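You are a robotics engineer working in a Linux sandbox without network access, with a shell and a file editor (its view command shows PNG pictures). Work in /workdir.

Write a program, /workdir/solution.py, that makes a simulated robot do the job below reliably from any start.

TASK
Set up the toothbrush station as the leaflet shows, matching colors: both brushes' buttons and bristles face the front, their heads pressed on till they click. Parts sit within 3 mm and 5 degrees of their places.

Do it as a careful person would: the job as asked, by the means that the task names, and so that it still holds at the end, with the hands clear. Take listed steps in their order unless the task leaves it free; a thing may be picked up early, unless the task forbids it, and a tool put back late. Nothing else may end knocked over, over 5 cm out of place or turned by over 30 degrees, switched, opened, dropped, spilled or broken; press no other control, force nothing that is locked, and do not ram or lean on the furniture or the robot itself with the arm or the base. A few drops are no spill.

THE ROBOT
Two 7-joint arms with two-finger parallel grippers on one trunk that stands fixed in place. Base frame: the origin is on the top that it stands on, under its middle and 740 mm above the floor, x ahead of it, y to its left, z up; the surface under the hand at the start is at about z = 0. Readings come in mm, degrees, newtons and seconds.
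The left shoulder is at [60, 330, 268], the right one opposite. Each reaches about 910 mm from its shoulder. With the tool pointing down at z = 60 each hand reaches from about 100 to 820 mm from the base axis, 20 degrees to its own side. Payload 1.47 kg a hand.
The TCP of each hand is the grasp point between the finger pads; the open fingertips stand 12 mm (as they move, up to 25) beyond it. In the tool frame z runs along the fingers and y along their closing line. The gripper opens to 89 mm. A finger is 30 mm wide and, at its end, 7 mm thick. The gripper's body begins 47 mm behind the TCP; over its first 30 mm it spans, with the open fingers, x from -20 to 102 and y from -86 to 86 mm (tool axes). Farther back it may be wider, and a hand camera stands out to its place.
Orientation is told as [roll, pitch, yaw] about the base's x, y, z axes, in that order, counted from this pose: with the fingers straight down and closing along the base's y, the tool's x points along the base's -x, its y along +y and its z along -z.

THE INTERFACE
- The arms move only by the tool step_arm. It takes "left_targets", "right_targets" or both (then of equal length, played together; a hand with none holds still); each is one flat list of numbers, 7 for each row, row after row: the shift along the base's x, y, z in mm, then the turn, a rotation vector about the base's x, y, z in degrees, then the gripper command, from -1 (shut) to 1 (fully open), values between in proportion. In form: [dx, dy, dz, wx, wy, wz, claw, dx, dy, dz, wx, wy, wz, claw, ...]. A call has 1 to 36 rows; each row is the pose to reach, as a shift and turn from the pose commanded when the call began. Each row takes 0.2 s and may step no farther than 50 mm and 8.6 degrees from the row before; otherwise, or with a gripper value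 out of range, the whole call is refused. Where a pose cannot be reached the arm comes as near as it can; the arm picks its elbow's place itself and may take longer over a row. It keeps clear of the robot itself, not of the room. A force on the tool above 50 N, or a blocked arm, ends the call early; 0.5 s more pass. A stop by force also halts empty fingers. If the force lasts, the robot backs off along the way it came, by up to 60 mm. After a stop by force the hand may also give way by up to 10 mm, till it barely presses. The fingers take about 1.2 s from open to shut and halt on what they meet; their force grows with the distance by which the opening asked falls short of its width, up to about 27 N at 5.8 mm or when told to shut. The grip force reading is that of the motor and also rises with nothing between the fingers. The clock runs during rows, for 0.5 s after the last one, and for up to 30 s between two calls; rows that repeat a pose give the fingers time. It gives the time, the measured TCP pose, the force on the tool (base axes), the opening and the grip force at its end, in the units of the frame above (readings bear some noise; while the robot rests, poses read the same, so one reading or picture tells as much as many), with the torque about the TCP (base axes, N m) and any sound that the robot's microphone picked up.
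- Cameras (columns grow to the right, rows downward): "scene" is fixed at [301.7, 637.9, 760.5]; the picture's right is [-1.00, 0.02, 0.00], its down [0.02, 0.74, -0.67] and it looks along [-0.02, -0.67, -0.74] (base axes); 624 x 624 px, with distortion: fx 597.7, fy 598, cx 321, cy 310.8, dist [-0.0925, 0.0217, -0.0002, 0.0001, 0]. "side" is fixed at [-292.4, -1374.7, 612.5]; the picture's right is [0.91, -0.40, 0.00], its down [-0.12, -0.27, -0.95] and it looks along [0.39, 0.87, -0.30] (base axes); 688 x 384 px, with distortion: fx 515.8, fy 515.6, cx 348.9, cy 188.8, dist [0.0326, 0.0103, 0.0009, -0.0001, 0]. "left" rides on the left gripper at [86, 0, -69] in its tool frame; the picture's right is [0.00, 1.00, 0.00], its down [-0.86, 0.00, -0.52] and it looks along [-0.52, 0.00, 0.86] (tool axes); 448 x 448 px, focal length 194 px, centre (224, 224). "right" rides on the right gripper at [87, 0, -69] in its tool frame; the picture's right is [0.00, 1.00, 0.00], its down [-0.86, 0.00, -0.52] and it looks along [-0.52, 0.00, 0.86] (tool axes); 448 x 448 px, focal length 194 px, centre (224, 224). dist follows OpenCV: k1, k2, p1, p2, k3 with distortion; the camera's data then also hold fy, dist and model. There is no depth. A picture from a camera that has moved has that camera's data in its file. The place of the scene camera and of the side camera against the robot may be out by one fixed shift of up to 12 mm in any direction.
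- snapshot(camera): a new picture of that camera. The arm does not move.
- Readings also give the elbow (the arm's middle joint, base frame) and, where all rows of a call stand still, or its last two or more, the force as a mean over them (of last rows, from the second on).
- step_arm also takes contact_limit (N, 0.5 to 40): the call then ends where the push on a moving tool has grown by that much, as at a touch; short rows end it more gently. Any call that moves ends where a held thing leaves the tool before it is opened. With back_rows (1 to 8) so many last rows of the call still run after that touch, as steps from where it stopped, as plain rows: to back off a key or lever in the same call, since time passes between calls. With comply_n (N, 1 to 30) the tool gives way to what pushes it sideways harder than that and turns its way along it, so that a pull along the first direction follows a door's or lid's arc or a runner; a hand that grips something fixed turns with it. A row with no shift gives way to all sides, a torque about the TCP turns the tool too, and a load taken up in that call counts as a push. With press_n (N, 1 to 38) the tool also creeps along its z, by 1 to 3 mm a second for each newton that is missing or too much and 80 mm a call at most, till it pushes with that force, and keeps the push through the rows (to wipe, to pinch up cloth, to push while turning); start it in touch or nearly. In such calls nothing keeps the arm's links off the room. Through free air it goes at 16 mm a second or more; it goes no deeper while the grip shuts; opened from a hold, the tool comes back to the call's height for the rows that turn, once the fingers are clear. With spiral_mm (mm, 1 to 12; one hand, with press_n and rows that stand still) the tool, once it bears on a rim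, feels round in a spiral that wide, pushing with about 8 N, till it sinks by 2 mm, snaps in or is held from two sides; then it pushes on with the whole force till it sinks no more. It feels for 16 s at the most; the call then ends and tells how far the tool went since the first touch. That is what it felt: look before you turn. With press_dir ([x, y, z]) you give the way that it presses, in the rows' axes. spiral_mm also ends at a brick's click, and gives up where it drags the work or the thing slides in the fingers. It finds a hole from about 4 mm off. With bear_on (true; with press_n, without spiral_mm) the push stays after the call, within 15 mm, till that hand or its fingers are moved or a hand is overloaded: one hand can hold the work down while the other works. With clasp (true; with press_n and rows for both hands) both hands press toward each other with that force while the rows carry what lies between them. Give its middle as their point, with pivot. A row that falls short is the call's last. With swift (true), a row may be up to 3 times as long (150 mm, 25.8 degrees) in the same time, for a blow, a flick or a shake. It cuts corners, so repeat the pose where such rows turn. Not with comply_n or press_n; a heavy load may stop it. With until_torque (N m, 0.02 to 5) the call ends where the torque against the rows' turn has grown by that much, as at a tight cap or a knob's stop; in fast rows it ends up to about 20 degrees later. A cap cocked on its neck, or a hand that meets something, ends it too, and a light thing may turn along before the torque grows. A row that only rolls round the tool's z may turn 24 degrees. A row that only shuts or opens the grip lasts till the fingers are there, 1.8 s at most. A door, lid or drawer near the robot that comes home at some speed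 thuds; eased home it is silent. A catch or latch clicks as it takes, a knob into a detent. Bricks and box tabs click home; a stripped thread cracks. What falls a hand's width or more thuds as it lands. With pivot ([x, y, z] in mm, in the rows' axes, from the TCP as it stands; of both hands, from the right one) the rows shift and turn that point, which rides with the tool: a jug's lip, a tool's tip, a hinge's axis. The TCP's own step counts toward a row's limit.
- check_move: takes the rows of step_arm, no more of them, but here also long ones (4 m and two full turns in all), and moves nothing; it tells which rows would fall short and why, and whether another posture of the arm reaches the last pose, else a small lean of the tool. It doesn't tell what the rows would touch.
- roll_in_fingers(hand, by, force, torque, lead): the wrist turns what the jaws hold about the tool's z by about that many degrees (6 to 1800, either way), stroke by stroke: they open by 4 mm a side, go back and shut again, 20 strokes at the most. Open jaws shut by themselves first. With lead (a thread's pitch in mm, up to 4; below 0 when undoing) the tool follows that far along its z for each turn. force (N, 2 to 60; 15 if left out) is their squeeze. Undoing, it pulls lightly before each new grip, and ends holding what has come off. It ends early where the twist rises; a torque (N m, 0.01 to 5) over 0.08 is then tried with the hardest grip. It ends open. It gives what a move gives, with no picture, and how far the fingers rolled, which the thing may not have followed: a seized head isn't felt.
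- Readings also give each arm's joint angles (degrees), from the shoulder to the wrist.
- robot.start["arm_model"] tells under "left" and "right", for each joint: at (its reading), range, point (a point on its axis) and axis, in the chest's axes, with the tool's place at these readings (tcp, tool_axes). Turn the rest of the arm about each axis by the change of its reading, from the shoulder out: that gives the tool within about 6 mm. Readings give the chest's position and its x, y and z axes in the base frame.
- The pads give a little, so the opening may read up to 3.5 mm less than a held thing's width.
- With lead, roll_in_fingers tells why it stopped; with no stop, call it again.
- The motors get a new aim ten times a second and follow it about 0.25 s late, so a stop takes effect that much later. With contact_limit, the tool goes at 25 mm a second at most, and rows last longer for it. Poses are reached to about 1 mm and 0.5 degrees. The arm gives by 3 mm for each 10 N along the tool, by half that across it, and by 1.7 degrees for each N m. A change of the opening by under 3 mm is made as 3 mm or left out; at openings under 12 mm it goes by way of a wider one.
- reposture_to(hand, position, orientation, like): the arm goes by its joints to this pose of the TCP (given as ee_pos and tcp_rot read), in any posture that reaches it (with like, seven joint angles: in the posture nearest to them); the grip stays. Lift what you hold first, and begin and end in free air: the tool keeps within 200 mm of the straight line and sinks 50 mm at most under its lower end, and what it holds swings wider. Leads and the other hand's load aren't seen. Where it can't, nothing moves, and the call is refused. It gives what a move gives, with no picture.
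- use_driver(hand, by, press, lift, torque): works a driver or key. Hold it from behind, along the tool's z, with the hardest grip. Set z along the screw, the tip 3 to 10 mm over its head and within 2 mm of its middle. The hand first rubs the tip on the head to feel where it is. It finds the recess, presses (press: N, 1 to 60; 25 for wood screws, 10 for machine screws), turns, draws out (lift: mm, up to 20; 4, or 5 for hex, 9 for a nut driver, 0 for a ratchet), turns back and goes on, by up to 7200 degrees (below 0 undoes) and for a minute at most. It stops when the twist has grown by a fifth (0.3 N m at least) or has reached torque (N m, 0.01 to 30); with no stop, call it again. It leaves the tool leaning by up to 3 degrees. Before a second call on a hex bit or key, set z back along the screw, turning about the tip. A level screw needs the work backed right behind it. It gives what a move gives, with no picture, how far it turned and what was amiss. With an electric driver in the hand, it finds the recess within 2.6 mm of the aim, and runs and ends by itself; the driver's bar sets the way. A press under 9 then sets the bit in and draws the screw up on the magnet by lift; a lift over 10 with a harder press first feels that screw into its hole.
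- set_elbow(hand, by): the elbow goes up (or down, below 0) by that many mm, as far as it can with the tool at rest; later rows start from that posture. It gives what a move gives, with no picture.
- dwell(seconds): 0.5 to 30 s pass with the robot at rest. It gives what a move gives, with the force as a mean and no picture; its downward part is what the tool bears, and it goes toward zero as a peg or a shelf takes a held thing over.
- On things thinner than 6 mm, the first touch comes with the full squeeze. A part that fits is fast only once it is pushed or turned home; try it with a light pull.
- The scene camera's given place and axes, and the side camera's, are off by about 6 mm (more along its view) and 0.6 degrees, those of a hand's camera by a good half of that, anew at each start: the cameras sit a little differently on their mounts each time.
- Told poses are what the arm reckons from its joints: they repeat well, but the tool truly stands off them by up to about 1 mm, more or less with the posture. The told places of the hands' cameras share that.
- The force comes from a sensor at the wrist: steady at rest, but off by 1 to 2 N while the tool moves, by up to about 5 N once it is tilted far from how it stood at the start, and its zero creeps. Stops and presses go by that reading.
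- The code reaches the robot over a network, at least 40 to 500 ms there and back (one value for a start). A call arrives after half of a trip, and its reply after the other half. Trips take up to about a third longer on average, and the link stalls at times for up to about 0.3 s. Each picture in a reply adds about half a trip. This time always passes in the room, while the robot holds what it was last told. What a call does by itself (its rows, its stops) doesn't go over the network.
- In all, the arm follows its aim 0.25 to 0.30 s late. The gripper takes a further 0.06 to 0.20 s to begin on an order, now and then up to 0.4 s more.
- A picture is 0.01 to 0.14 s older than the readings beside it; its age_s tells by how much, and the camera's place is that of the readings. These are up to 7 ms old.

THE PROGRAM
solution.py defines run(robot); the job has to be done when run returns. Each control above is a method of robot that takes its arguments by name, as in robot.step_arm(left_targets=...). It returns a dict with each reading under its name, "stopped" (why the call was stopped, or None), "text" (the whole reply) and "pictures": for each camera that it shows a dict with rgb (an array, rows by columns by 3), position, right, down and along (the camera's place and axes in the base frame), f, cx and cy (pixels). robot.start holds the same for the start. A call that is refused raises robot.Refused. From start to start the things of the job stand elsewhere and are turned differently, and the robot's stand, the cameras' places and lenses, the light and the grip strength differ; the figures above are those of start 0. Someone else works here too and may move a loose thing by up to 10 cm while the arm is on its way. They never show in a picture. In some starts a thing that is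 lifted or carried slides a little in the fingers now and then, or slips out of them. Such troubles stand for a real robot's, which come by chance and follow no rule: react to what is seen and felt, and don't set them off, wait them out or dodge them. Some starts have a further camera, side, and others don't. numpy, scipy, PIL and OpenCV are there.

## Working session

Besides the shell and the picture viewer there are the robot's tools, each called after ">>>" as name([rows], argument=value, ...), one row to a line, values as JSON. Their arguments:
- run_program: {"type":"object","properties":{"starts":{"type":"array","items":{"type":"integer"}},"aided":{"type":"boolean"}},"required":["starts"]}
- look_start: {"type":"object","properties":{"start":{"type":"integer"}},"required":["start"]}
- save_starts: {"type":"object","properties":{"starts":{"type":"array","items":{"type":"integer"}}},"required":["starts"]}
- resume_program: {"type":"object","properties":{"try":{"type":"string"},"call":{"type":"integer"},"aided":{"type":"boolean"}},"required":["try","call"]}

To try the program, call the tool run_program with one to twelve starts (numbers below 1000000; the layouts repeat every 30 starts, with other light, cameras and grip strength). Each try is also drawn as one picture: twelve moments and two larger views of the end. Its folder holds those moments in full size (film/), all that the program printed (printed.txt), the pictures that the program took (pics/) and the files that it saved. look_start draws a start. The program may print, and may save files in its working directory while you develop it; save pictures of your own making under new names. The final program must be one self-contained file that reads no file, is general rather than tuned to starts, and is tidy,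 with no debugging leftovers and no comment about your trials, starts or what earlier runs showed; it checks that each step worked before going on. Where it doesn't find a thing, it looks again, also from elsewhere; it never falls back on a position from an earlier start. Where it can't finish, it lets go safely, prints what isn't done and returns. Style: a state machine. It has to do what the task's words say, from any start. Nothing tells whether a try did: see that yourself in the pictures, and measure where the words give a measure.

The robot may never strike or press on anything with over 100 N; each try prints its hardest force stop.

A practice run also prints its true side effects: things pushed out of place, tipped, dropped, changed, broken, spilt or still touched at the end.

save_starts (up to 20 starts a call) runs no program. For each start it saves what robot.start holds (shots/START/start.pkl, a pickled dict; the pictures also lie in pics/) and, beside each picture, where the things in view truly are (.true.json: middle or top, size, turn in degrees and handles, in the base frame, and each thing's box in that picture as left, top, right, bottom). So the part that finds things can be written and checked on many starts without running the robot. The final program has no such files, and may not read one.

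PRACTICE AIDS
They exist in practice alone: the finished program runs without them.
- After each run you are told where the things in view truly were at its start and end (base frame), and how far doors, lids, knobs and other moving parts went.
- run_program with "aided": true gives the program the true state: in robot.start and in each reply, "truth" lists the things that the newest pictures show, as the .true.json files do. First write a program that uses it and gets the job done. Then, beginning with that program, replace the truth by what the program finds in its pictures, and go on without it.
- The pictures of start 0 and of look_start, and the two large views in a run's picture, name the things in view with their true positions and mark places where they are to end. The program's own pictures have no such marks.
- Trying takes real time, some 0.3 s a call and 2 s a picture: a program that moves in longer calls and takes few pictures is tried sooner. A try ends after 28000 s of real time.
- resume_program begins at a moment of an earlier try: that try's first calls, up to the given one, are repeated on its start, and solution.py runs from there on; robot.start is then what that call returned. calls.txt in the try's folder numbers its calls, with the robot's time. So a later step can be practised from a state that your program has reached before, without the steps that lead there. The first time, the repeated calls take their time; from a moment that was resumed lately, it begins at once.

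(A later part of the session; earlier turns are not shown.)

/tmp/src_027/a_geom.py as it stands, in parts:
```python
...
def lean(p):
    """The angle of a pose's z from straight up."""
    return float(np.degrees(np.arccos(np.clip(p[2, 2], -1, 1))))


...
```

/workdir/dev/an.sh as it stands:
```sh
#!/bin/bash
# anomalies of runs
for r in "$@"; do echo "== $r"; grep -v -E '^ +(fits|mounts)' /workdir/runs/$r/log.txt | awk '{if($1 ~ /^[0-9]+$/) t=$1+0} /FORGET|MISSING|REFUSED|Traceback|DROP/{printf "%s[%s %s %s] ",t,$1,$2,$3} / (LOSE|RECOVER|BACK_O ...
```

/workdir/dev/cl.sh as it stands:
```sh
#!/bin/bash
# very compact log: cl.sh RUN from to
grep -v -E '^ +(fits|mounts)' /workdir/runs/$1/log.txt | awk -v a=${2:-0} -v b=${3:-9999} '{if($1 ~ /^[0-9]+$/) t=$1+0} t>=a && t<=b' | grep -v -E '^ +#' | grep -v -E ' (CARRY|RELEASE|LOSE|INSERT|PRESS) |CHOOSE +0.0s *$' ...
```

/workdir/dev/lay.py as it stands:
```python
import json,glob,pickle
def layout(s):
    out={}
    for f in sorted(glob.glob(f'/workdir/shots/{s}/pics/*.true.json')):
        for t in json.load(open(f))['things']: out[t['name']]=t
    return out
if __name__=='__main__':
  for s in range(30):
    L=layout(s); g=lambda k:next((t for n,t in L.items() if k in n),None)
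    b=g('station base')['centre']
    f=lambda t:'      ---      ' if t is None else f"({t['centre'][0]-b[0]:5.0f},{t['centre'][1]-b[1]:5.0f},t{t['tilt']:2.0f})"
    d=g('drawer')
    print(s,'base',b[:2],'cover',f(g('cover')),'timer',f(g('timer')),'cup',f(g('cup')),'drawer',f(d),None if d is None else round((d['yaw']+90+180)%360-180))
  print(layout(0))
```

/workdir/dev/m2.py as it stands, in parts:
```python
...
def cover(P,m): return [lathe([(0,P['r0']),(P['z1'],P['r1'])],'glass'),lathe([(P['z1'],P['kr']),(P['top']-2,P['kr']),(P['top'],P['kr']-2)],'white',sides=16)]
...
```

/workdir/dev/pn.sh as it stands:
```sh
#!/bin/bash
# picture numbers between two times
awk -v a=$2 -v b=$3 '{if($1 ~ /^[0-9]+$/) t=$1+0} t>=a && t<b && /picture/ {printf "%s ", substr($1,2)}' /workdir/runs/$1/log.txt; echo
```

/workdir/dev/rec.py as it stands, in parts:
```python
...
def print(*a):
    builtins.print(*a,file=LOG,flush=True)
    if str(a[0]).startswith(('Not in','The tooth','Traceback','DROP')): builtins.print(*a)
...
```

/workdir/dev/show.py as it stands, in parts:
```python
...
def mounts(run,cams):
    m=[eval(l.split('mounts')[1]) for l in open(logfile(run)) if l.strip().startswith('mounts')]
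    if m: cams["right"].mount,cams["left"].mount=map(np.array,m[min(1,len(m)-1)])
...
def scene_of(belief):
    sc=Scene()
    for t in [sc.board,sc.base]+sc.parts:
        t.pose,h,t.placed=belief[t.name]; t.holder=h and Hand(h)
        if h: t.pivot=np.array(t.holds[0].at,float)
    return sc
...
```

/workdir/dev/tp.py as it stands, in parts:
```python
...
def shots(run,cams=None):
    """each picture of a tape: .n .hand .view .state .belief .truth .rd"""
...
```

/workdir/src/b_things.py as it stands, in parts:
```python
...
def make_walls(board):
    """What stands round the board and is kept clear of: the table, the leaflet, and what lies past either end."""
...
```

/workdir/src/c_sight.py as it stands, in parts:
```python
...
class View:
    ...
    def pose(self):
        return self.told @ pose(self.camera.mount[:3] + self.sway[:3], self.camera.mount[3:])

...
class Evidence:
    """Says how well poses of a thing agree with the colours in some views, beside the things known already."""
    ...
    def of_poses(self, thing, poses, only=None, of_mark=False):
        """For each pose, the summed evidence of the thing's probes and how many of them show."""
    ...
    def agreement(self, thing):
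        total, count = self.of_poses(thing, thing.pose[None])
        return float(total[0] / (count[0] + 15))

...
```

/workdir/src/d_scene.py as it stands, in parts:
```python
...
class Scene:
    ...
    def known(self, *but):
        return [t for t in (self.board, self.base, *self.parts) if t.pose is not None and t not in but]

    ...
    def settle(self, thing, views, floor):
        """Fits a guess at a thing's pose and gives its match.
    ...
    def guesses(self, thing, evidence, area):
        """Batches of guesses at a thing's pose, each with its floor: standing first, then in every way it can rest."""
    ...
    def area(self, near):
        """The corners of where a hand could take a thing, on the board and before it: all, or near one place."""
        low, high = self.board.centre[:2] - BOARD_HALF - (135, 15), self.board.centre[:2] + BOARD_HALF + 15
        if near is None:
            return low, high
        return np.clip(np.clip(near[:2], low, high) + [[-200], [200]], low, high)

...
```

>>> run_program(starts=[120,123,124,129,131,133,135,136], aided=true)

```text
start 120: the program ran to its end; ended at 343 s after 196 calls; force stops 0; side effects: none; picture: runs/028_start120/film.png
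truly, at the start (base frame, mm): blue toothbrush handle middle [378.0, 240.0, 91.0], turned -70.0 degrees; pink toothbrush handle middle [378.0, 160.0, 91.0], turned -115.0 degrees; green brush head middle [306.0, -230.0, 48.0], turned -90.0 degrees; yellow brush head middle [226.0, -230.0, 48.0], turned -90.0 degrees; brush head cover middle [414.0, -267.0, 64.0], turned 28.0 degrees; upturned gargle cup middle [231.0, 343.0, 48.0], turned 135.0 degrees; sand timer middle [444.0, 287.0, 48.0], turned 100.0 degrees; drip drawer middle [138.0, 132.0, 17.0], turned 140.0 degrees; blue brush head middle [226.0, -299.0, 49.0], turned -110.0 degrees; pink brush head middle [306.0, -301.0, 49.0], turned -65.0 degrees; toothbrush station base middle [348.0, -30.0, 34.0], turned -90.0 degrees; toothbrush board middle [308.0, -30.0, 11.0], turned -90.0 degrees; toothbrush station leaflet middle [590.0, -49.0, 133.0], turned -90.0 degrees; blue guest towel middle [299.0, -552.0, 22.0], its own corners [[375.0, -650.0, 3.0], [279.0, -586.0, 3.0], [167.0, -589.0, 34.0], [352.0, -405.0, 13.0]], 30% lying open; lavender guest soap middle [367.0, 430.0, 19.0], turned -86.0 degrees; lavender guest soap middle [433.0, 430.0, 19.0], turned -93.0 degrees
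truly, at the end (base frame, mm): blue toothbrush handle middle [331.0, 1.0, 117.0], turned -91.0 degrees; pink toothbrush handle middle [331.0, -59.0, 117.0], turned -89.0 degrees; green brush head middle [346.0, -109.0, 82.0], turned -90.0 degrees; yellow brush head middle [347.0, -133.0, 82.0], turned -89.0 degrees; brush head cover middle [349.0, -121.0, 90.0], turned 43.0 degrees; upturned gargle cup middle [349.0, 63.0, 75.0], turned 120.0 degrees; sand timer middle [380.0, -29.0, 75.0], turned 25.0 degrees; drip drawer middle [322.0, -29.0, 22.0], turned -90.0 degrees; blue brush head middle [329.0, 1.0, 220.0], turned -90.0 degrees; pink brush head middle [328.0, -59.0, 220.0], turned -90.0 degrees; lavender guest soap middle [367.0, 430.0, 19.0], turned -86.0 degrees; blue guest towel middle [299.0, -552.0, 22.0], its own corners [[375.0, -650.0, 3.0], [279.0, -586.0, 3.0], [167.0, -589.0, 35.0], [352.0, -404.0, 12.0]], 30% lying open; bamboo drain grid middle [400.0, 528.0, 19.0], turned -2.0 degrees; lavender guest soap middle [433.0, 430.0, 19.0], turned -93.0 degrees; china soap dish middle [525.0, 480.0, 18.0], turned -90.0 degrees; soap board middle [513.0, 480.0, 4.0], turned -90.0 degrees
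The toothbrush station is set up.

start 123: the program ran to its end; ended at 429 s after 214 calls; force stops 0; side effects: none; picture: runs/028_start123/film.png
truly, at the start (base frame, mm): blue toothbrush handle middle [428.0, 290.0, 91.0], turned -70.0 degrees; pink toothbrush handle middle [428.0, 210.0, 91.0], turned -115.0 degrees; green brush head middle [356.0, -180.0, 48.0], turned -90.0 degrees; yellow brush head middle [276.0, -180.0, 48.0], turned -90.0 degrees; brush head cover middle [452.0, -190.0, 64.0], turned 45.0 degrees; upturned gargle cup middle [212.0, 331.0, 48.0], turned 147.0 degrees; sand timer middle [432.0, 345.0, 48.0], turned 69.0 degrees; drip drawer middle [220.0, 189.0, 18.0], turned -61.0 degrees; blue brush head middle [276.0, -249.0, 49.0], turned -110.0 degrees; pink brush head middle [356.0, -251.0, 49.0], turned -65.0 degrees; toothbrush station base middle [398.0, 20.0, 34.0], turned -90.0 degrees; toothbrush board middle [358.0, 20.0, 11.0], turned -90.0 degrees; toothbrush station leaflet middle [650.0, -51.0, 133.0], turned -91.0 degrees; lavender guest soap middle [417.0, 480.0, 19.0], turned -86.0 degrees; lavender guest soap middle [483.0, 480.0, 19.0], turned -93.0 degrees
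truly, at the end (base frame, mm): blue toothbrush handle middle [380.0, 51.0, 117.0], turned -90.0 degrees; pink toothbrush handle middle [380.0, -10.0, 117.0], turned -90.0 degrees; green brush head middle [395.0, -60.0, 82.0], turned -90.0 degrees; yellow brush head middle [395.0, -84.0, 82.0], turned -90.0 degrees; brush head cover middle [398.0, -72.0, 90.0], turned 45.0 degrees; upturned gargle cup middle [398.0, 112.0, 75.0], turned 147.0 degrees; sand timer middle [428.0, 21.0, 75.0], turned 23.0 degrees; drip drawer middle [371.0, 21.0, 22.0], turned -90.0 degrees; blue brush head middle [378.0, 51.0, 220.0], turned -90.0 degrees; pink brush head middle [377.0, -9.0, 220.0], turned -90.0 degrees; blue guest towel middle [349.0, -502.0, 22.0], its own corners [[425.0, -599.0, 3.0], [329.0, -536.0, 3.0], [217.0, -539.0, 35.0], [402.0, -354.0, 12.0]], 30% lying open; lavender guest soap middle [417.0, 480.0, 19.0], turned -86.0 degrees; lavender guest soap middle [483.0, 480.0, 19.0], turned -93.0 degrees; bamboo drain grid middle [450.0, 578.0, 19.0], turned -2.0 degrees; china soap dish middle [575.0, 530.0, 18.0], turned -90.0 degrees; soap board middle [563.0, 530.0, 4.0], turned -90.0 degrees
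The toothbrush station is set up.

start 124: the program ran to its end; ended at 340 s after 193 calls; force stops 0; side effects: none; picture: runs/028_start124/film.png
truly, at the start (base frame, mm): blue toothbrush handle middle [428.0, 290.0, 91.0], turned -70.0 degrees; pink toothbrush handle middle [428.0, 210.0, 91.0], turned -115.0 degrees; green brush head middle [356.0, -180.0, 48.0], turned -90.0 degrees; yellow brush head middle [276.0, -180.0, 48.0], turned -90.0 degrees; brush head cover middle [407.0, -296.0, 64.0], turned -109.0 degrees; upturned gargle cup middle [272.0, 334.0, 48.0], turned 139.0 degrees; sand timer middle [478.0, -18.0, 49.0], turned -55.0 degrees; drip drawer middle [231.0, 190.0, 18.0], turned 137.0 degrees; blue brush head middle [276.0, -249.0, 48.0], turned -110.0 degrees; pink brush head middle [356.0, -251.0, 48.0], turned -65.0 degrees; toothbrush station leaflet middle [635.0, 24.0, 133.0], turned -89.0 degrees; blue guest towel middle [348.0, -502.0, 22.0], its own corners [[424.0, -600.0, 3.0], [329.0, -537.0, 3.0], [216.0, -539.0, 34.0], [402.0, -355.0, 13.0]], 30% lying open; bamboo towel tray middle [628.0, -480.0, 14.0], turned -90.0 degrees; toothbrush station base middle [398.0, 20.0, 34.0], turned -90.0 degrees; toothbrush board middle [358.0, 20.0, 11.0], turned -90.0 degrees
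truly, at the end (base frame, mm): blue toothbrush handle middle [380.0, 50.0, 117.0], turned -90.0 degrees; pink toothbrush handle middle [380.0, -9.0, 117.0], turned -89.0 degrees; green brush head middle [395.0, -59.0, 82.0], turned -91.0 degrees; yellow brush head middle [395.0, -84.0, 82.0], turned -91.0 degrees; brush head cover middle [397.0, -71.0, 90.0], turned -94.0 degrees; upturned gargle cup middle [398.0, 112.0, 75.0], turned 139.0 degrees; sand timer middle [428.0, 20.0, 75.0], turned -56.0 degrees; drip drawer middle [371.0, 21.0, 22.0], turned -90.0 degrees; blue brush head middle [378.0, 50.0, 220.0], turned -90.0 degrees; pink brush head middle [377.0, -9.0, 220.0], turned -90.0 degrees; blue guest towel middle [348.0, -502.0, 22.0], its own corners [[424.0, -600.0, 3.0], [329.0, -537.0, 3.0], [216.0, -539.0, 34.0], [402.0, -354.0, 12.0]], 30% lying open; lavender guest soap middle [417.0, 480.0, 19.0], turned -86.0 degrees; lavender guest soap middle [483.0, 480.0, 19.0], turned -93.0 degrees; bamboo drain grid middle [450.0, 578.0, 19.0], turned -2.0 degrees; china soap dish middle [575.0, 530.0, 18.0], turned -90.0 degrees; soap board middle [563.0, 530.0, 4.0], turned -90.0 degrees
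The toothbrush station is set up.

start 129: the program ran to its end; ended at 339 s after 199 calls; force stops 0; side effects: none; picture: runs/028_start129/film.png
truly, at the start (base frame, mm): blue toothbrush handle middle [428.0, 340.0, 91.0], turned -70.0 degrees; pink toothbrush handle middle [428.0, 260.0, 91.0], turned -115.0 degrees; green brush head middle [356.0, -130.0, 48.0], turned -90.0 degrees; yellow brush head middle [276.0, -130.0, 48.0], turned -90.0 degrees; brush head cover middle [435.0, -128.0, 64.0], turned 100.0 degrees; upturned gargle cup middle [215.0, 349.0, 48.0], turned -37.0 degrees; sand timer middle [359.0, 241.0, 48.0], turned -108.0 degrees; drip drawer middle [252.0, 235.0, 18.0], turned -90.0 degrees; blue brush head middle [276.0, -199.0, 48.0], turned -110.0 degrees; pink brush head middle [356.0, -201.0, 48.0], turned -65.0 degrees; toothbrush station base middle [398.0, 70.0, 34.0], turned -90.0 degrees; toothbrush board middle [358.0, 70.0, 11.0], turned -90.0 degrees; toothbrush station leaflet middle [641.0, 63.0, 133.0], turned -92.0 degrees; lavender guest soap middle [417.0, 530.0, 19.0], turned -86.0 degrees; lavender guest soap middle [483.0, 530.0, 19.0], turned -93.0 degrees; blue guest towel middle [349.0, -452.0, 22.0], its own corners [[425.0, -549.0, 3.0], [329.0, -486.0, 3.0], [217.0, -489.0, 34.0], [402.0, -305.0, 13.0]], 30% lying open
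truly, at the end (base frame, mm): blue toothbrush handle middle [380.0, 100.0, 117.0], turned -89.0 degrees; pink toothbrush handle middle [380.0, 41.0, 117.0], turned -91.0 degrees; green brush head middle [396.0, -9.0, 82.0], turned -90.0 degrees; yellow brush head middle [396.0, -33.0, 82.0], turned -91.0 degrees; brush head cover middle [398.0, -21.0, 90.0], turned 100.0 degrees; upturned gargle cup middle [399.0, 162.0, 75.0], turned -37.0 degrees; sand timer middle [430.0, 70.0, 75.0], turned -168.0 degrees; drip drawer middle [371.0, 70.0, 22.0], turned -90.0 degrees; blue brush head middle [378.0, 100.0, 220.0], turned -90.0 degrees; pink brush head middle [378.0, 41.0, 220.0], turned -90.0 degrees; blue guest towel middle [349.0, -452.0, 22.0], its own corners [[425.0, -549.0, 3.0], [329.0, -486.0, 3.0], [217.0, -489.0, 34.0], [402.0, -304.0, 12.0]], 30% lying open; lavender guest soap middle [417.0, 530.0, 19.0], turned -86.0 degrees; lavender guest soap middle [483.0, 530.0, 19.0], turned -93.0 degrees; bamboo drain grid middle [450.0, 628.0, 19.0], turned -2.0 degrees
The toothbrush station is set up.

start 131: the program ran to its end; ended at 326 s after 195 calls; force stops 0; side effects: none; picture: runs/028_start131/film.png
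truly, at the start (base frame, mm): blue toothbrush handle middle [428.0, 340.0, 91.0], turned -70.0 degrees; pink toothbrush handle middle [428.0, 260.0, 91.0], turned -115.0 degrees; green brush head middle [356.0, -130.0, 48.0], turned -90.0 degrees; yellow brush head middle [276.0, -130.0, 48.0], turned -90.0 degrees; brush head cover middle [457.0, -147.0, 64.0], turned 16.0 degrees; upturned gargle cup middle [311.0, 389.0, 48.0], turned 78.0 degrees; sand timer middle [496.0, 131.0, 49.0], turned -74.0 degrees; drip drawer middle [187.0, 247.0, 16.0], turned -17.0 degrees; blue brush head middle [276.0, -199.0, 48.0], turned -110.0 degrees; pink brush head middle [356.0, -201.0, 48.0], turned -65.0 degrees; toothbrush station base middle [398.0, 70.0, 34.0], turned -90.0 degrees; toothbrush board middle [358.0, 70.0, 11.0], turned -90.0 degrees; toothbrush station leaflet middle [647.0, 61.0, 133.0], turned -88.0 degrees; blue guest towel middle [349.0, -452.0, 22.0], its own corners [[425.0, -549.0, 3.0], [329.0, -486.0, 3.0], [217.0, -489.0, 34.0], [402.0, -305.0, 13.0]], 30% lying open; lavender guest soap middle [417.0, 530.0, 19.0], turned -86.0 degrees; lavender guest soap middle [483.0, 530.0, 19.0], turned -93.0 degrees
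truly, at the end (base frame, mm): blue toothbrush handle middle [380.0, 100.0, 117.0], turned -90.0 degrees; pink toothbrush handle middle [380.0, 40.0, 117.0], turned -90.0 degrees; green brush head middle [396.0, -9.0, 82.0], turned -90.0 degrees; yellow brush head middle [396.0, -33.0, 82.0], turned -91.0 degrees; brush head cover middle [397.0, -21.0, 90.0], turned 16.0 degrees; upturned gargle cup middle [398.0, 162.0, 75.0], turned 63.0 degrees; sand timer middle [429.0, 70.0, 75.0], turned -74.0 degrees; drip drawer middle [371.0, 70.0, 22.0], turned -90.0 degrees; blue brush head middle [378.0, 101.0, 220.0], turned -90.0 degrees; pink brush head middle [378.0, 40.0, 220.0], turned -90.0 degrees; blue guest towel middle [349.0, -452.0, 22.0], its own corners [[425.0, -549.0, 3.0], [329.0, -486.0, 3.0], [217.0, -489.0, 35.0], [402.0, -304.0, 12.0]], 30% lying open; lavender guest soap middle [417.0, 530.0, 19.0], turned -86.0 degrees; lavender guest soap middle [483.0, 530.0, 19.0], turned -93.0 degrees; bamboo drain grid middle [450.0, 628.0, 19.0], turned -2.0 degrees
The toothbrush station is set up.

start 133: the program ran to its end; ended at 377 s after 206 calls; force stops 0; side effects: none; picture: runs/028_start133/film.png
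truly, at the start (base frame, mm): blue toothbrush handle middle [428.0, 340.0, 91.0], turned -70.0 degrees; pink toothbrush handle middle [428.0, 260.0, 91.0], turned -115.0 degrees; green brush head middle [356.0, -130.0, 48.0], turned -90.0 degrees; yellow brush head middle [276.0, -130.0, 48.0], turned -90.0 degrees; brush head cover middle [450.0, -143.0, 64.0], turned -56.0 degrees; upturned gargle cup middle [297.0, 433.0, 48.0], turned -86.0 degrees; sand timer middle [334.0, 305.0, 48.0], turned 152.0 degrees; drip drawer middle [228.0, 233.0, 18.0], turned -109.0 degrees; blue brush head middle [276.0, -199.0, 48.0], turned -110.0 degrees; pink brush head middle [356.0, -201.0, 48.0], turned -65.0 degrees; toothbrush station base middle [398.0, 70.0, 34.0], turned -90.0 degrees; toothbrush board middle [358.0, 70.0, 11.0], turned -90.0 degrees; toothbrush station leaflet middle [644.0, 54.0, 133.0], turned -88.0 degrees; lavender guest soap middle [417.0, 530.0, 19.0], turned -86.0 degrees; lavender guest soap middle [483.0, 530.0, 19.0], turned -93.0 degrees
truly, at the end (base frame, mm): blue toothbrush handle middle [380.0, 101.0, 117.0], turned -88.0 degrees; pink toothbrush handle middle [379.0, 41.0, 117.0], turned -90.0 degrees; green brush head middle [395.0, -10.0, 82.0], turned -90.0 degrees; yellow brush head middle [395.0, -34.0, 82.0], turned -90.0 degrees; brush head cover middle [397.0, -21.0, 90.0], turned -56.0 degrees; upturned gargle cup middle [398.0, 163.0, 75.0], turned -116.0 degrees; sand timer middle [428.0, 70.0, 75.0], turned 137.0 degrees; drip drawer middle [371.0, 70.0, 22.0], turned -90.0 degrees; blue brush head middle [378.0, 101.0, 220.0], turned -90.0 degrees; pink brush head middle [377.0, 41.0, 220.0], turned -90.0 degrees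; blue guest towel middle [348.0, -452.0, 22.0], its own corners [[424.0, -550.0, 3.0], [329.0, -487.0, 3.0], [217.0, -489.0, 35.0], [402.0, -304.0, 12.0]], 30% lying open; lavender guest soap middle [417.0, 530.0, 19.0], turned -86.0 degrees; lavender guest soap middle [483.0, 530.0, 19.0], turned -93.0 degrees; bamboo drain grid middle [450.0, 628.0, 19.0], turned -2.0 degrees
The toothbrush station is set up.

start 135: the program ran to its end; ended at 372 s after 223 calls; force stops 0; side effects: none; picture: runs/028_start135/film.png
truly, at the start (base frame, mm): blue toothbrush handle middle [378.0, 290.0, 91.0], turned -70.0 degrees; pink toothbrush handle middle [378.0, 210.0, 91.0], turned -115.0 degrees; green brush head middle [306.0, -180.0, 48.0], turned -90.0 degrees; yellow brush head middle [226.0, -180.0, 48.0], turned -90.0 degrees; brush head cover middle [461.0, -261.0, 64.0], turned -20.0 degrees; upturned gargle cup middle [176.0, 308.0, 48.0], turned 16.0 degrees; sand timer middle [431.0, 303.0, 48.0], turned -11.0 degrees; drip drawer middle [182.0, 158.0, 18.0], turned -38.0 degrees; blue brush head middle [226.0, -249.0, 48.0], turned -110.0 degrees; pink brush head middle [306.0, -251.0, 48.0], turned -65.0 degrees; toothbrush station base middle [348.0, 20.0, 34.0], turned -90.0 degrees; toothbrush station leaflet middle [591.0, 23.0, 133.0], turned -92.0 degrees; toothbrush board middle [308.0, 20.0, 11.0], turned -90.0 degrees; blue guest towel middle [299.0, -502.0, 22.0], its own corners [[375.0, -600.0, 3.0], [279.0, -536.0, 3.0], [167.0, -539.0, 34.0], [353.0, -356.0, 13.0]], 30% lying open; bamboo towel tray middle [578.0, -480.0, 14.0], turned -90.0 degrees
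truly, at the end (base frame, mm): blue toothbrush handle middle [378.0, 290.0, 91.0], turned -70.0 degrees; pink toothbrush handle middle [378.0, 210.0, 91.0], turned -115.0 degrees; green brush head middle [346.0, -59.0, 82.0], turned -90.0 degrees; yellow brush head middle [346.0, -83.0, 82.0], turned -91.0 degrees; brush head cover middle [461.0, -261.0, 65.0], turned -20.0 degrees; upturned gargle cup middle [176.0, 308.0, 48.0], turned 16.0 degrees; sand timer middle [379.0, 20.0, 75.0], turned -70.0 degrees; drip drawer middle [321.0, 20.0, 22.0], turned -90.0 degrees; blue brush head middle [225.0, -249.0, 49.0], turned -110.0 degrees; pink brush head middle [306.0, -251.0, 49.0], turned -65.0 degrees; blue guest towel middle [299.0, -502.0, 22.0], its own corners [[375.0, -600.0, 3.0], [279.0, -536.0, 3.0], [167.0, -539.0, 35.0], [352.0, -355.0, 12.0]], 30% lying open; lavender guest soap middle [367.0, 480.0, 19.0], turned -86.0 degrees; lavender guest soap middle [433.0, 480.0, 19.0], turned -93.0 degrees; bamboo drain grid middle [400.0, 578.0, 19.0], turned -2.0 degrees; china soap dish middle [525.0, 530.0, 18.0], turned -90.0 degrees; soap board middle [513.0, 530.0, 4.0], turned -90.0 degrees
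Not in place: cover, cup, pink handle, blue handle, blue head, pink head

start 136: the program ran to its end; ended at 361 s after 214 calls; force stops 0; side effects: none; picture: runs/028_start136/film.png
truly, at the start (base frame, mm): blue toothbrush handle middle [428.0, 190.0, 91.0], turned -70.0 degrees; pink toothbrush handle middle [428.0, 110.0, 91.0], turned -115.0 degrees; green brush head middle [356.0, -280.0, 48.0], turned -90.0 degrees; yellow brush head middle [276.0, -280.0, 48.0], turned -90.0 degrees; brush head cover middle [443.0, -274.0, 64.0], turned -29.0 degrees; upturned gargle cup middle [223.0, 265.0, 48.0], turned 69.0 degrees; sand timer middle [347.0, 181.0, 48.0], turned -165.0 degrees; drip drawer middle [171.0, 123.0, 15.0], turned -95.0 degrees; blue brush head middle [276.0, -349.0, 48.0], turned -110.0 degrees; pink brush head middle [356.0, -351.0, 48.0], turned -65.0 degrees; toothbrush station base middle [398.0, -80.0, 34.0], turned -90.0 degrees; toothbrush board middle [358.0, -80.0, 11.0], turned -90.0 degrees; toothbrush station leaflet middle [647.0, -110.0, 133.0], turned -89.0 degrees; blue guest towel middle [349.0, -602.0, 22.0], its own corners [[425.0, -699.0, 3.0], [329.0, -636.0, 3.0], [217.0, -639.0, 34.0], [402.0, -455.0, 13.0]], 30% lying open
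truly, at the end (base frame, mm): blue toothbrush handle middle [380.0, -49.0, 117.0], turned -90.0 degrees; pink toothbrush handle middle [380.0, -109.0, 117.0], turned -90.0 degrees; green brush head middle [396.0, -159.0, 82.0], turned -89.0 degrees; yellow brush head middle [395.0, -184.0, 82.0], turned -90.0 degrees; brush head cover middle [398.0, -172.0, 90.0], turned -13.0 degrees; upturned gargle cup middle [399.0, 12.0, 75.0], turned 73.0 degrees; sand timer middle [429.0, -80.0, 75.0], turned -165.0 degrees; drip drawer middle [371.0, -81.0, 22.0], turned -90.0 degrees; blue brush head middle [378.0, -49.0, 220.0], turned -90.0 degrees; pink brush head middle [378.0, -109.0, 220.0], turned -90.0 degrees; bamboo drain grid middle [450.0, 478.0, 19.0], turned -2.0 degrees; blue guest towel middle [349.0, -602.0, 22.0], its own corners [[425.0, -699.0, 3.0], [329.0, -636.0, 3.0], [217.0, -639.0, 35.0], [402.0, -454.0, 12.0]], 30% lying open; lavender guest soap middle [417.0, 380.0, 19.0], turned -86.0 degrees; lavender guest soap middle [483.0, 380.0, 19.0], turned -93.0 degrees; china soap dish middle [575.0, 430.0, 18.0], turned -90.0 degrees; soap board middle [563.0, 430.0, 4.0], turned -90.0 degrees
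The toothbrush station is set up.
```

```bash
cd /workdir/dev; export OMP_NUM_THREADS=1; bash an.sh 028_start{120,123,124,129,131,133,135,136}; bash cl.sh 028_start135 0 60 200; echo ...;  bash cl.sh 028_start135 130 400 200
```

```text
== 028_start120

== 028_start123
307:RECOVER 307[FORGET blue handle] 309:LOSE 324:FIND 
== 028_start124

== 028_start129

== 028_start131

== 028_start133
317:notplaced(bluehead) 
== 028_start135
43[cover MISSING ] 93:FIND 93[cover MISSING ] 141:FIND 141[cover MISSING ] 313:FIND 313[cover MISSING ] 362:FIND 362[cover MISSING ] 
== 028_start136
70:RECOVER 70[FORGET drawer ] 72:LOSE 83:FIND 
0 FIND_STATION 
43 SURVEY 
 cover MISSING
...
141 FIND 
 cover MISSING
150 CHOOSE drawer right hold z10 pick [ -0.4 0.5 -128.3 206.5 387.8] place [ -0.1 0.2 -180. 250.2 297.2] ASIDE
158 APPROACH drawer err [-0.1 0. -2.1] yaw -0.3 lean 0.7/0 
162 GRASP drawer err [ 0.5 -0. -2. ] yaw -0.5 lean 0.9/0 
167 ALIGN drawer err [ 0.4 0.1 -1.4] yaw -0.5 lean 0.4/0 | in hand [0.9 0.2 0.4] [-0.1 0.6 -0.1]
173 VERIFY drawer err [ 0.6 -0.3 -0.8] yaw -0.3 lean 0.4/0 | off [89.9 4.5 0.3 0.3] placed False
173 CHOOSE drawer right hold z10 pick [ -0.1 0.4 -180.3 250.4 298.4] place [ -0.1 0.2 -180. 238.3 336.7] SEAT
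179 APPROACH drawer err [ 0.6 -0.6 -0.7] yaw -0.2 lean 0.0/0 
184 GRASP drawer err [ 0.5 -0.9 -0.8] yaw -0.2 lean 0.0/0 
198 VERIFY drawer err [ 0.5 0.2 -0.6] yaw -0.1 lean 0.2/0 | off [-0.1 0.2 0.2 0.1] placed True
206 CHOOSE sand timer left hold z68 pick [ -8.7 5. 60. 58.2 325.2] place [ -0.1 10.2 -0. 40.3 414.3] SEAT
213 APPROACH sand timer err [-0. -0.3 -0.4] lean 0.1/0 
218 GRASP sand timer err [ 0.5 -0.5 -1.6] lean 0.1/0 
223 ALIGN sand timer err [ 0.7 -0.5 -3. ] lean 0.3/0 | in hand [-2.1 0.3 0.9] [-0.1 0.3 0.1]
231 VERIFY sand timer err [ 0.1 0.4 -1.2] lean 0.1/0 | off [-0.1 0.4 0.1 0. ] placed True
236 CHOOSE yellow head right hold z68 pick [ -0.1 0.1 -88.9 131.5 161.9] place [ -0.1 0.2 -90. 130.9 318. ] SEAT
242 APPROACH yellow head err [-0. 0.1 -2. ] yaw 1.1 lean 0.3/0 
246 GRASP yellow head err [-0.2 -0. -2.3] yaw 1.1 lean 0.3/0 
250 ALIGN yellow head err [ 1. -1.1 -3.7] yaw 1.1 lean 0.5/0 | in hand [-0.6 0.2 0.7] [ 0. 0.5 -0.1]
257 VERIFY yellow head err [-0.3 0.3 -1.1] yaw 1.1 lean 1.0/0 | off [-0. 1. 0.9 0.1] placed True
257 CHOOSE green head right hold z68 pick [ -0.1 0.1 -89.7 121.3 221.4] place [ -0.1 0.2 -90. 133.6 333.3] SEAT
263 APPROACH green head err [-0.4 0.4 -1.9] yaw 0.3 lean 0.2/0 
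268 GRASP green head err [-0.2 0.7 -2.2] yaw 0.2 lean 0.2/1 
272 ALIGN green head err [ 1. 0.3 -2.5] yaw 0.2 lean 0.8/0 | in hand [-0. 0.3 0.8] [ 0.2 -0.8 0. ]
279 VERIFY green head err [ 0. 0.3 -1.2] yaw -0.3 lean 0.8/0 | off [-0. 0.8 0.7 0.3] placed True
313 FIND 
 cover MISSING
362 FIND 
 cover MISSING
Not in place: cover, cup, pink handle, blue handle, blue head, pink head
372 FINISH 
```

View /workdir/runs/028_start135/film.png

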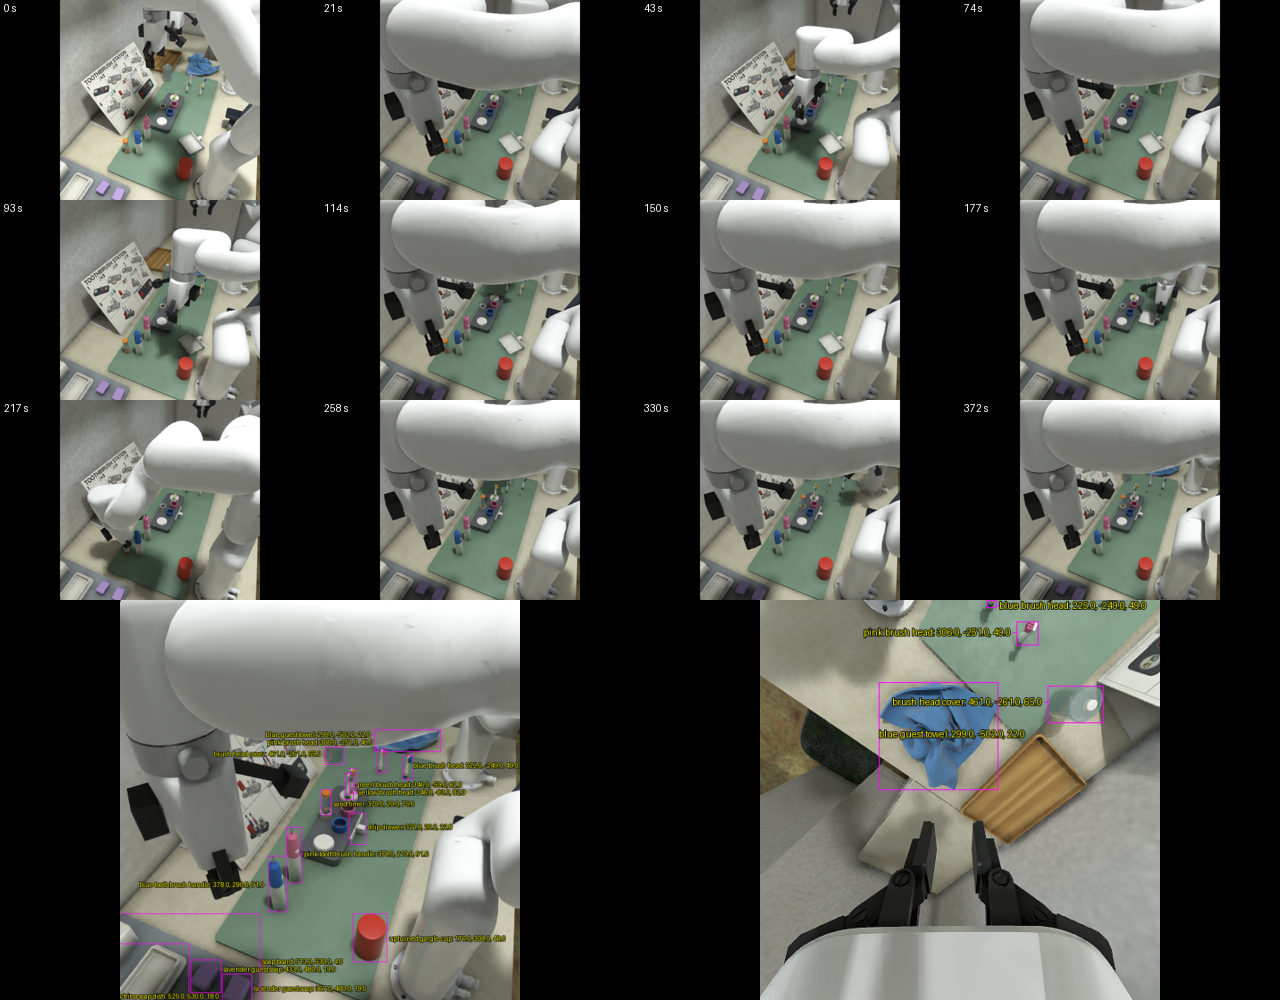

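```bash
cd /workdir/dev; export OMP_NUM_THREADS=1; cat tp.py ev_survey.py; cat lib.py; bash pn.sh 028_start135 0 43; bash pn.sh 028_start135 43 93
```

```text
"""replay helpers for recorded tapes"""
from dv import *
import glob
def tape(run):
    return pickle.load(open(glob.glob(f'/workdir/runs/{run}/**/tape.pkl',recursive=True)[0],'rb'))
class Shot: pass
def shots(run,cams=None):
    """each picture of a tape: .n .hand .view .state .belief .truth .rd"""
    cams=cams or {h:Camera() for h in('left','right')}; rd={}; truth={}; out=[]
    for n,(name,kw,r,state,belief) in enumerate(tape(run)):
        if not r: continue
        rd.update(r); truth.update({t['name']:t for t in r.get('truth') or []})
        if name in('start','snapshot'):
            for h in ('right','left') if name=='start' else [kw['camera']]:
                s=Shot(); s.n=n; s.hand=h; s.view=mkview(cams,h,r['pictures'][h],rd); s.state=state; s.belief=belief; s.truth=dict(truth); s.rd=dict(rd); out.append(s)
    return out,cams
def report(sc,L,things=None):
    for t in things or [sc.board,sc.base]+sc.parts:
        print('  ',t.name,None if t.pose is None else err(t,L))
"""replays the survey of recorded runs"""
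from show import *
for run in sys.argv[1:]:
    S,cams=shots(run); first=[s for s in S if s.n==0 or s.state=='find_station']; sv=[s for s in S if s.state=='survey']; sc=Scene(); t0=time.process_time(); V=[s.view for s in first]
    sc.find_board(V); any(sc.locate(sc.base,vs) for vs in (V,*([v] for v in V))); sc.calibrate(V,[sc.board,sc.base],(10,6,3,1.5)); V+=[s.view for s in sv]
    sc.find_board(V); sc.calibrate(V,[sc.base],(10,6,3,1.5))
    for p in sc.missing(): sc.locate(p,V)
    sc.calibrate(V,sc.known(sc.board),(2.5,1.5)); L=sv[-1].truth; out=[]
    for t in [sc.base]+sc.parts:
        if t.pose is None: out.append(t.name+' MISSING'); continue
        e=err(t,L)
        if e is not None and (abs(e[:3]).max()>2 or abs(e[3])>5 or abs(e[4])>3 or t.mark and not t.mark_seen): out.append(f'{t.name} {e} {t.mark_seen}')
    print(run,len(V),'%.0fs'%(time.process_time()-t0),out,flush=True)
import sys,pickle,glob,json,os
def source(mods='abcdefg'):
    return ''.join(open(f).read() for f in sorted(glob.glob('/workdir/src/[%s]_*.py'%mods)))
def load(mods='abcdefg'):
    g={}; src=source(mods); f='/tmp/sol_%s_%d.py'%(mods,os.getpid()%4)
    open(f,'w').write(src)
    exec(compile(src,f,'exec'),g); return g
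5 9 13 17 22 26 30 34 
39 43 47 52 56 60 
```

```bash
cd /workdir/dev; export OMP_NUM_THREADS=1; python show.py 028_start135 0 5 9 13 17 39 43 47 x1.1 raw; cat dv.py; cat > t.py <<'EOF'
from show import *
run='028_start135'
S,cams=shots(run); mounts(run,cams); sv=[s for s in S if s.n==0 or s.state in('survey','find_station')]
sc=scene_of([s for s in S if s.state=='find'][0].belief); sc.walls=make_walls(sc.board)
V=[s.view for s in sv]; cover=sc.parts[4]
c=np.array(sv[-1].truth['brush head cover']['centre']); print(c)
ev=Evidence(V,sc.known(cover)); area=sc.area(None); print(area)
for b in sc.guesses(cover,ev,area):
    for fl,g in b:
        cover.pose=g; m=sc.settle(cover,V,fl); print(g[:3,3],lean(g),cover.centre,m,ev.agreement(cover))
cover.pose=pose((*c[:2],8.5)); print('true',ev.of_poses(cover,cover.pose[None]),ev.agreement(cover)); print(sc.settle(cover,V,8.5),cover.centre,ev.agreement(cover))
for s in sv:
    e=Evidence([s.view],sc.known(cover)); print(s.n,s.hand,e.of_poses(cover,cover.pose[None]),e.of_poses(cover,cover.pose[None],cover.key),e.of_poses(cover,cover.pose[None],cover.solids[2]))
EOF
python t.py
```

```text
"""dev helpers: views from saved data, overlays, truth poses"""
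import sys,time,pickle,json; sys.path.insert(0,'/workdir/dev')
from lib import *
from lay import layout
G=load(); globals().update(G)
def tool_of(rd,h):
    r=rd[h+'_tcp_rot']; return tool_pose(rd[h+'_ee_pos'],r[2],r[1],r[0])
def mkview(cams,h,pic,rd):
    return View(cams[h],pic,tool_of(rd,h),[(gripper(int(round(rd[k+'_finger_gap']))),tool_of(rd,k)) for k in('left','right')])
def start_views(s,cams):
    st=pickle.load(open(f'/workdir/shots/{s}/start.pkl','rb'))
    return [mkview(cams,h,st['pictures'][h],st) for h in('left','right')]
TN={'board':'toothbrush board','base':'toothbrush station base','drawer':'drip drawer','sand timer':'sand timer','cover':'brush head cover','cup':'upturned gargle cup','blue handle':'blue toothbrush handle','pink handle':'pink toothbrush handle',**{c+' head':c+' brush head' for c in('green','yellow','blue','pink')}}
def err(th,L,p=None):
    t=L.get(TN[th.name]); p=th.pose if p is None else p
    if t is None: return None
    c=apply(p,th.middle); dy=nearest_turn(lean_and_yaw(p)[1]-t['yaw']-90) if th.faced else 0
    return np.r_[c-t['centre'],dy,lean(p)-t.get('tilt',0)]
def overlay(v,things,show=None,s=2,crop=None,hands=False,reach=1.5):
    im=cv2.resize(v.rgb[...,::-1].astype(np.uint8),None,fx=s,fy=s,interpolation=cv2.INTER_CUBIC)
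    def dot(u,c): cv2.circle(im,tuple(np.round(((u+.5)*s-.5)*4).astype(int)),3,c,-1,cv2.LINE_AA,2)
    for th in (show or things):
        e=find_edges(v,th,things,reach)
        if e is None: continue
        for u,m,c,st in zip(v.pixels(e.points),e.miss,e.clear,e.step): dot(u,(255,200,0) if c<.4 else (0,255,0) if abs(m-v.sway[3]*st)<.9 else (0,0,255))
    if hands:
        for sol,pl in v.hands:
            for so in sol:
                loc=apply(inverse(v.pose)@pl,so.rings)
                if (loc[...,2]>10).all():
                    u=((v.pixels(loc)+.5)*s-.5).astype(np.int32); cv2.polylines(im,[np.ascontiguousarray(q) for q in list(u)+list(u.transpose(1,0,2))],True,(0,255,255),1)
    if crop is not None: im=im[crop[1]*s:crop[3]*s,crop[0]*s:crop[2]*s]
    return np.ascontiguousarray(im[::-1,::-1])
def sheet(ims,cols=3,out='/tmp/m.png'):
    ims=list(ims)
    while len(ims)%cols: ims.append(np.zeros_like(ims[0]))
    cv2.imwrite(out,np.vstack([np.hstack(ims[i:i+cols]) for i in range(0,len(ims),cols)]))
np.set_printoptions(precision=1,suppress=True,linewidth=200)
def true_things(L):
    board=make_board(); base=make_base(); parts=make_parts(base); out=[]
    for th in [board,base]+parts:
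        t=L.get(TN[th.name])
        if t is None or (t.get('tilt',0)>3 and th.name!='drawer'): continue
        R=spin(Z,t['yaw']+90); th.pose=pose(np.array(t['centre'])-apply(R,th.middle))@R
        if th is board: th.pose[2,3]=8
        out.append(th)
    return out
[ 461. -261.   64.]
(array([  13.5, -384.8]), array([483.5, 425.2]))
[ 459.9 -252.7    8.5] 0.0 [ 461.6 -260.9   63.6] Match(share=np.float64(0.6257942019809272), length=np.float64(1265.806164224578)) 0.00988831160991288
[ 60.2 -16.2   8.5] 0.0 [ 51.9 -10.4  58.8] Match(share=np.float64(0.26418269380152964), length=np.float64(514.972075176775)) -0.3376617431640625
[ 466.9 -215.7  -15.2] 41.88738709850755 [ 458.8 -254.6   31.7] Match(share=np.float64(0.1570898245852709), length=np.float64(1015.2024473132296)) 0.04043681688042751
[ 434.  -213.5   61.8] 119.19345076368722 [ 459.8 -255.7   36.4] Match(share=np.float64(0.11551434386191547), length=np.float64(804.0226957767933)) 0.03212925987522097
[ 459.3 -260.6  104.5] 165.4730668513756 [ 461.5 -261.5   45.9] Match(share=np.float64(0.6160130962376624), length=np.float64(841.8126928535033)) -0.14062071683114036
[ 430.1 -216.3   60.7] 120.5707305198858 [ 451.9 -250.9   42.8] Match(share=np.float64(0.10493676645766614), length=np.float64(911.878004745266)) 0.042037412558957966
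[ 467.  -208.7   -6.4] 39.421192132168564 [ 474.6 -246.8   40.6] Match(share=np.float64(0.08695192980817132), length=np.float64(1128.4209350733433)) -0.03622745953017859
true (array([6.6], dtype=float32), array([558])) 0.011550979880554306
Match(share=np.float64(0.6263343230101824), length=np.float64(1265.7931775459338)) [ 461.6 -260.9   63.6] 0.00988831160991288
0 right (array([2.1], dtype=float32), array([92])) (array([5.], dtype=float32), array([76])) (array([8.2], dtype=float32), array([82]))
0 left (array([7.5], dtype=float32), array([95])) (array([-2.6], dtype=float32), array([72])) (array([7.8], dtype=float32), array([78]))
5 right (array([11.], dtype=float32), array([94])) (array([16.3], dtype=float32), array([74])) (array([7.6], dtype=float32), array([76]))
9 right (array([-5.2], dtype=float32), array([94])) (array([-22.7], dtype=float32), array([71])) (array([7.9], dtype=float32), array([79]))
13 right (array([0.1], dtype=float32), array([12])) (array([0.], dtype=float32), array([0])) (array([0.], dtype=float32), array([0]))
17 right (array([4.9], dtype=float32), array([79])) (array([13.2], dtype=float32), array([56])) (array([6.9], dtype=float32), array([69]))
22 left (array([0.], dtype=float32), array([0])) (array([0.], dtype=float32), array([0])) (array([0.], dtype=float32), array([0]))
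26 left (array([-14.8], dtype=float32), array([90])) (array([-17.9], dtype=float32), array([57])) (array([7.6], dtype=float32), array([76]))
30 left (array([0.], dtype=float32), array([0])) (array([0.], dtype=float32), array([0])) (array([0.], dtype=float32), array([0]))
34 left (array([0.], dtype=float32), array([0])) (array([0.], dtype=float32), array([0])) (array([0.], dtype=float32), array([0]))Traceback (most recent call last):
  File "/workdir/dev/show.py", line 20, in <module>
    sc=scene_of(s.belief)
  File "/workdir/dev/show.py", line 13, in scene_of
    t.pose,h,t.placed=belief[t.name]; t.holder=h and Hand(h)
                      ~~~~~~^^^^^^^^
TypeError: 'NoneType' object is not subscriptable
```

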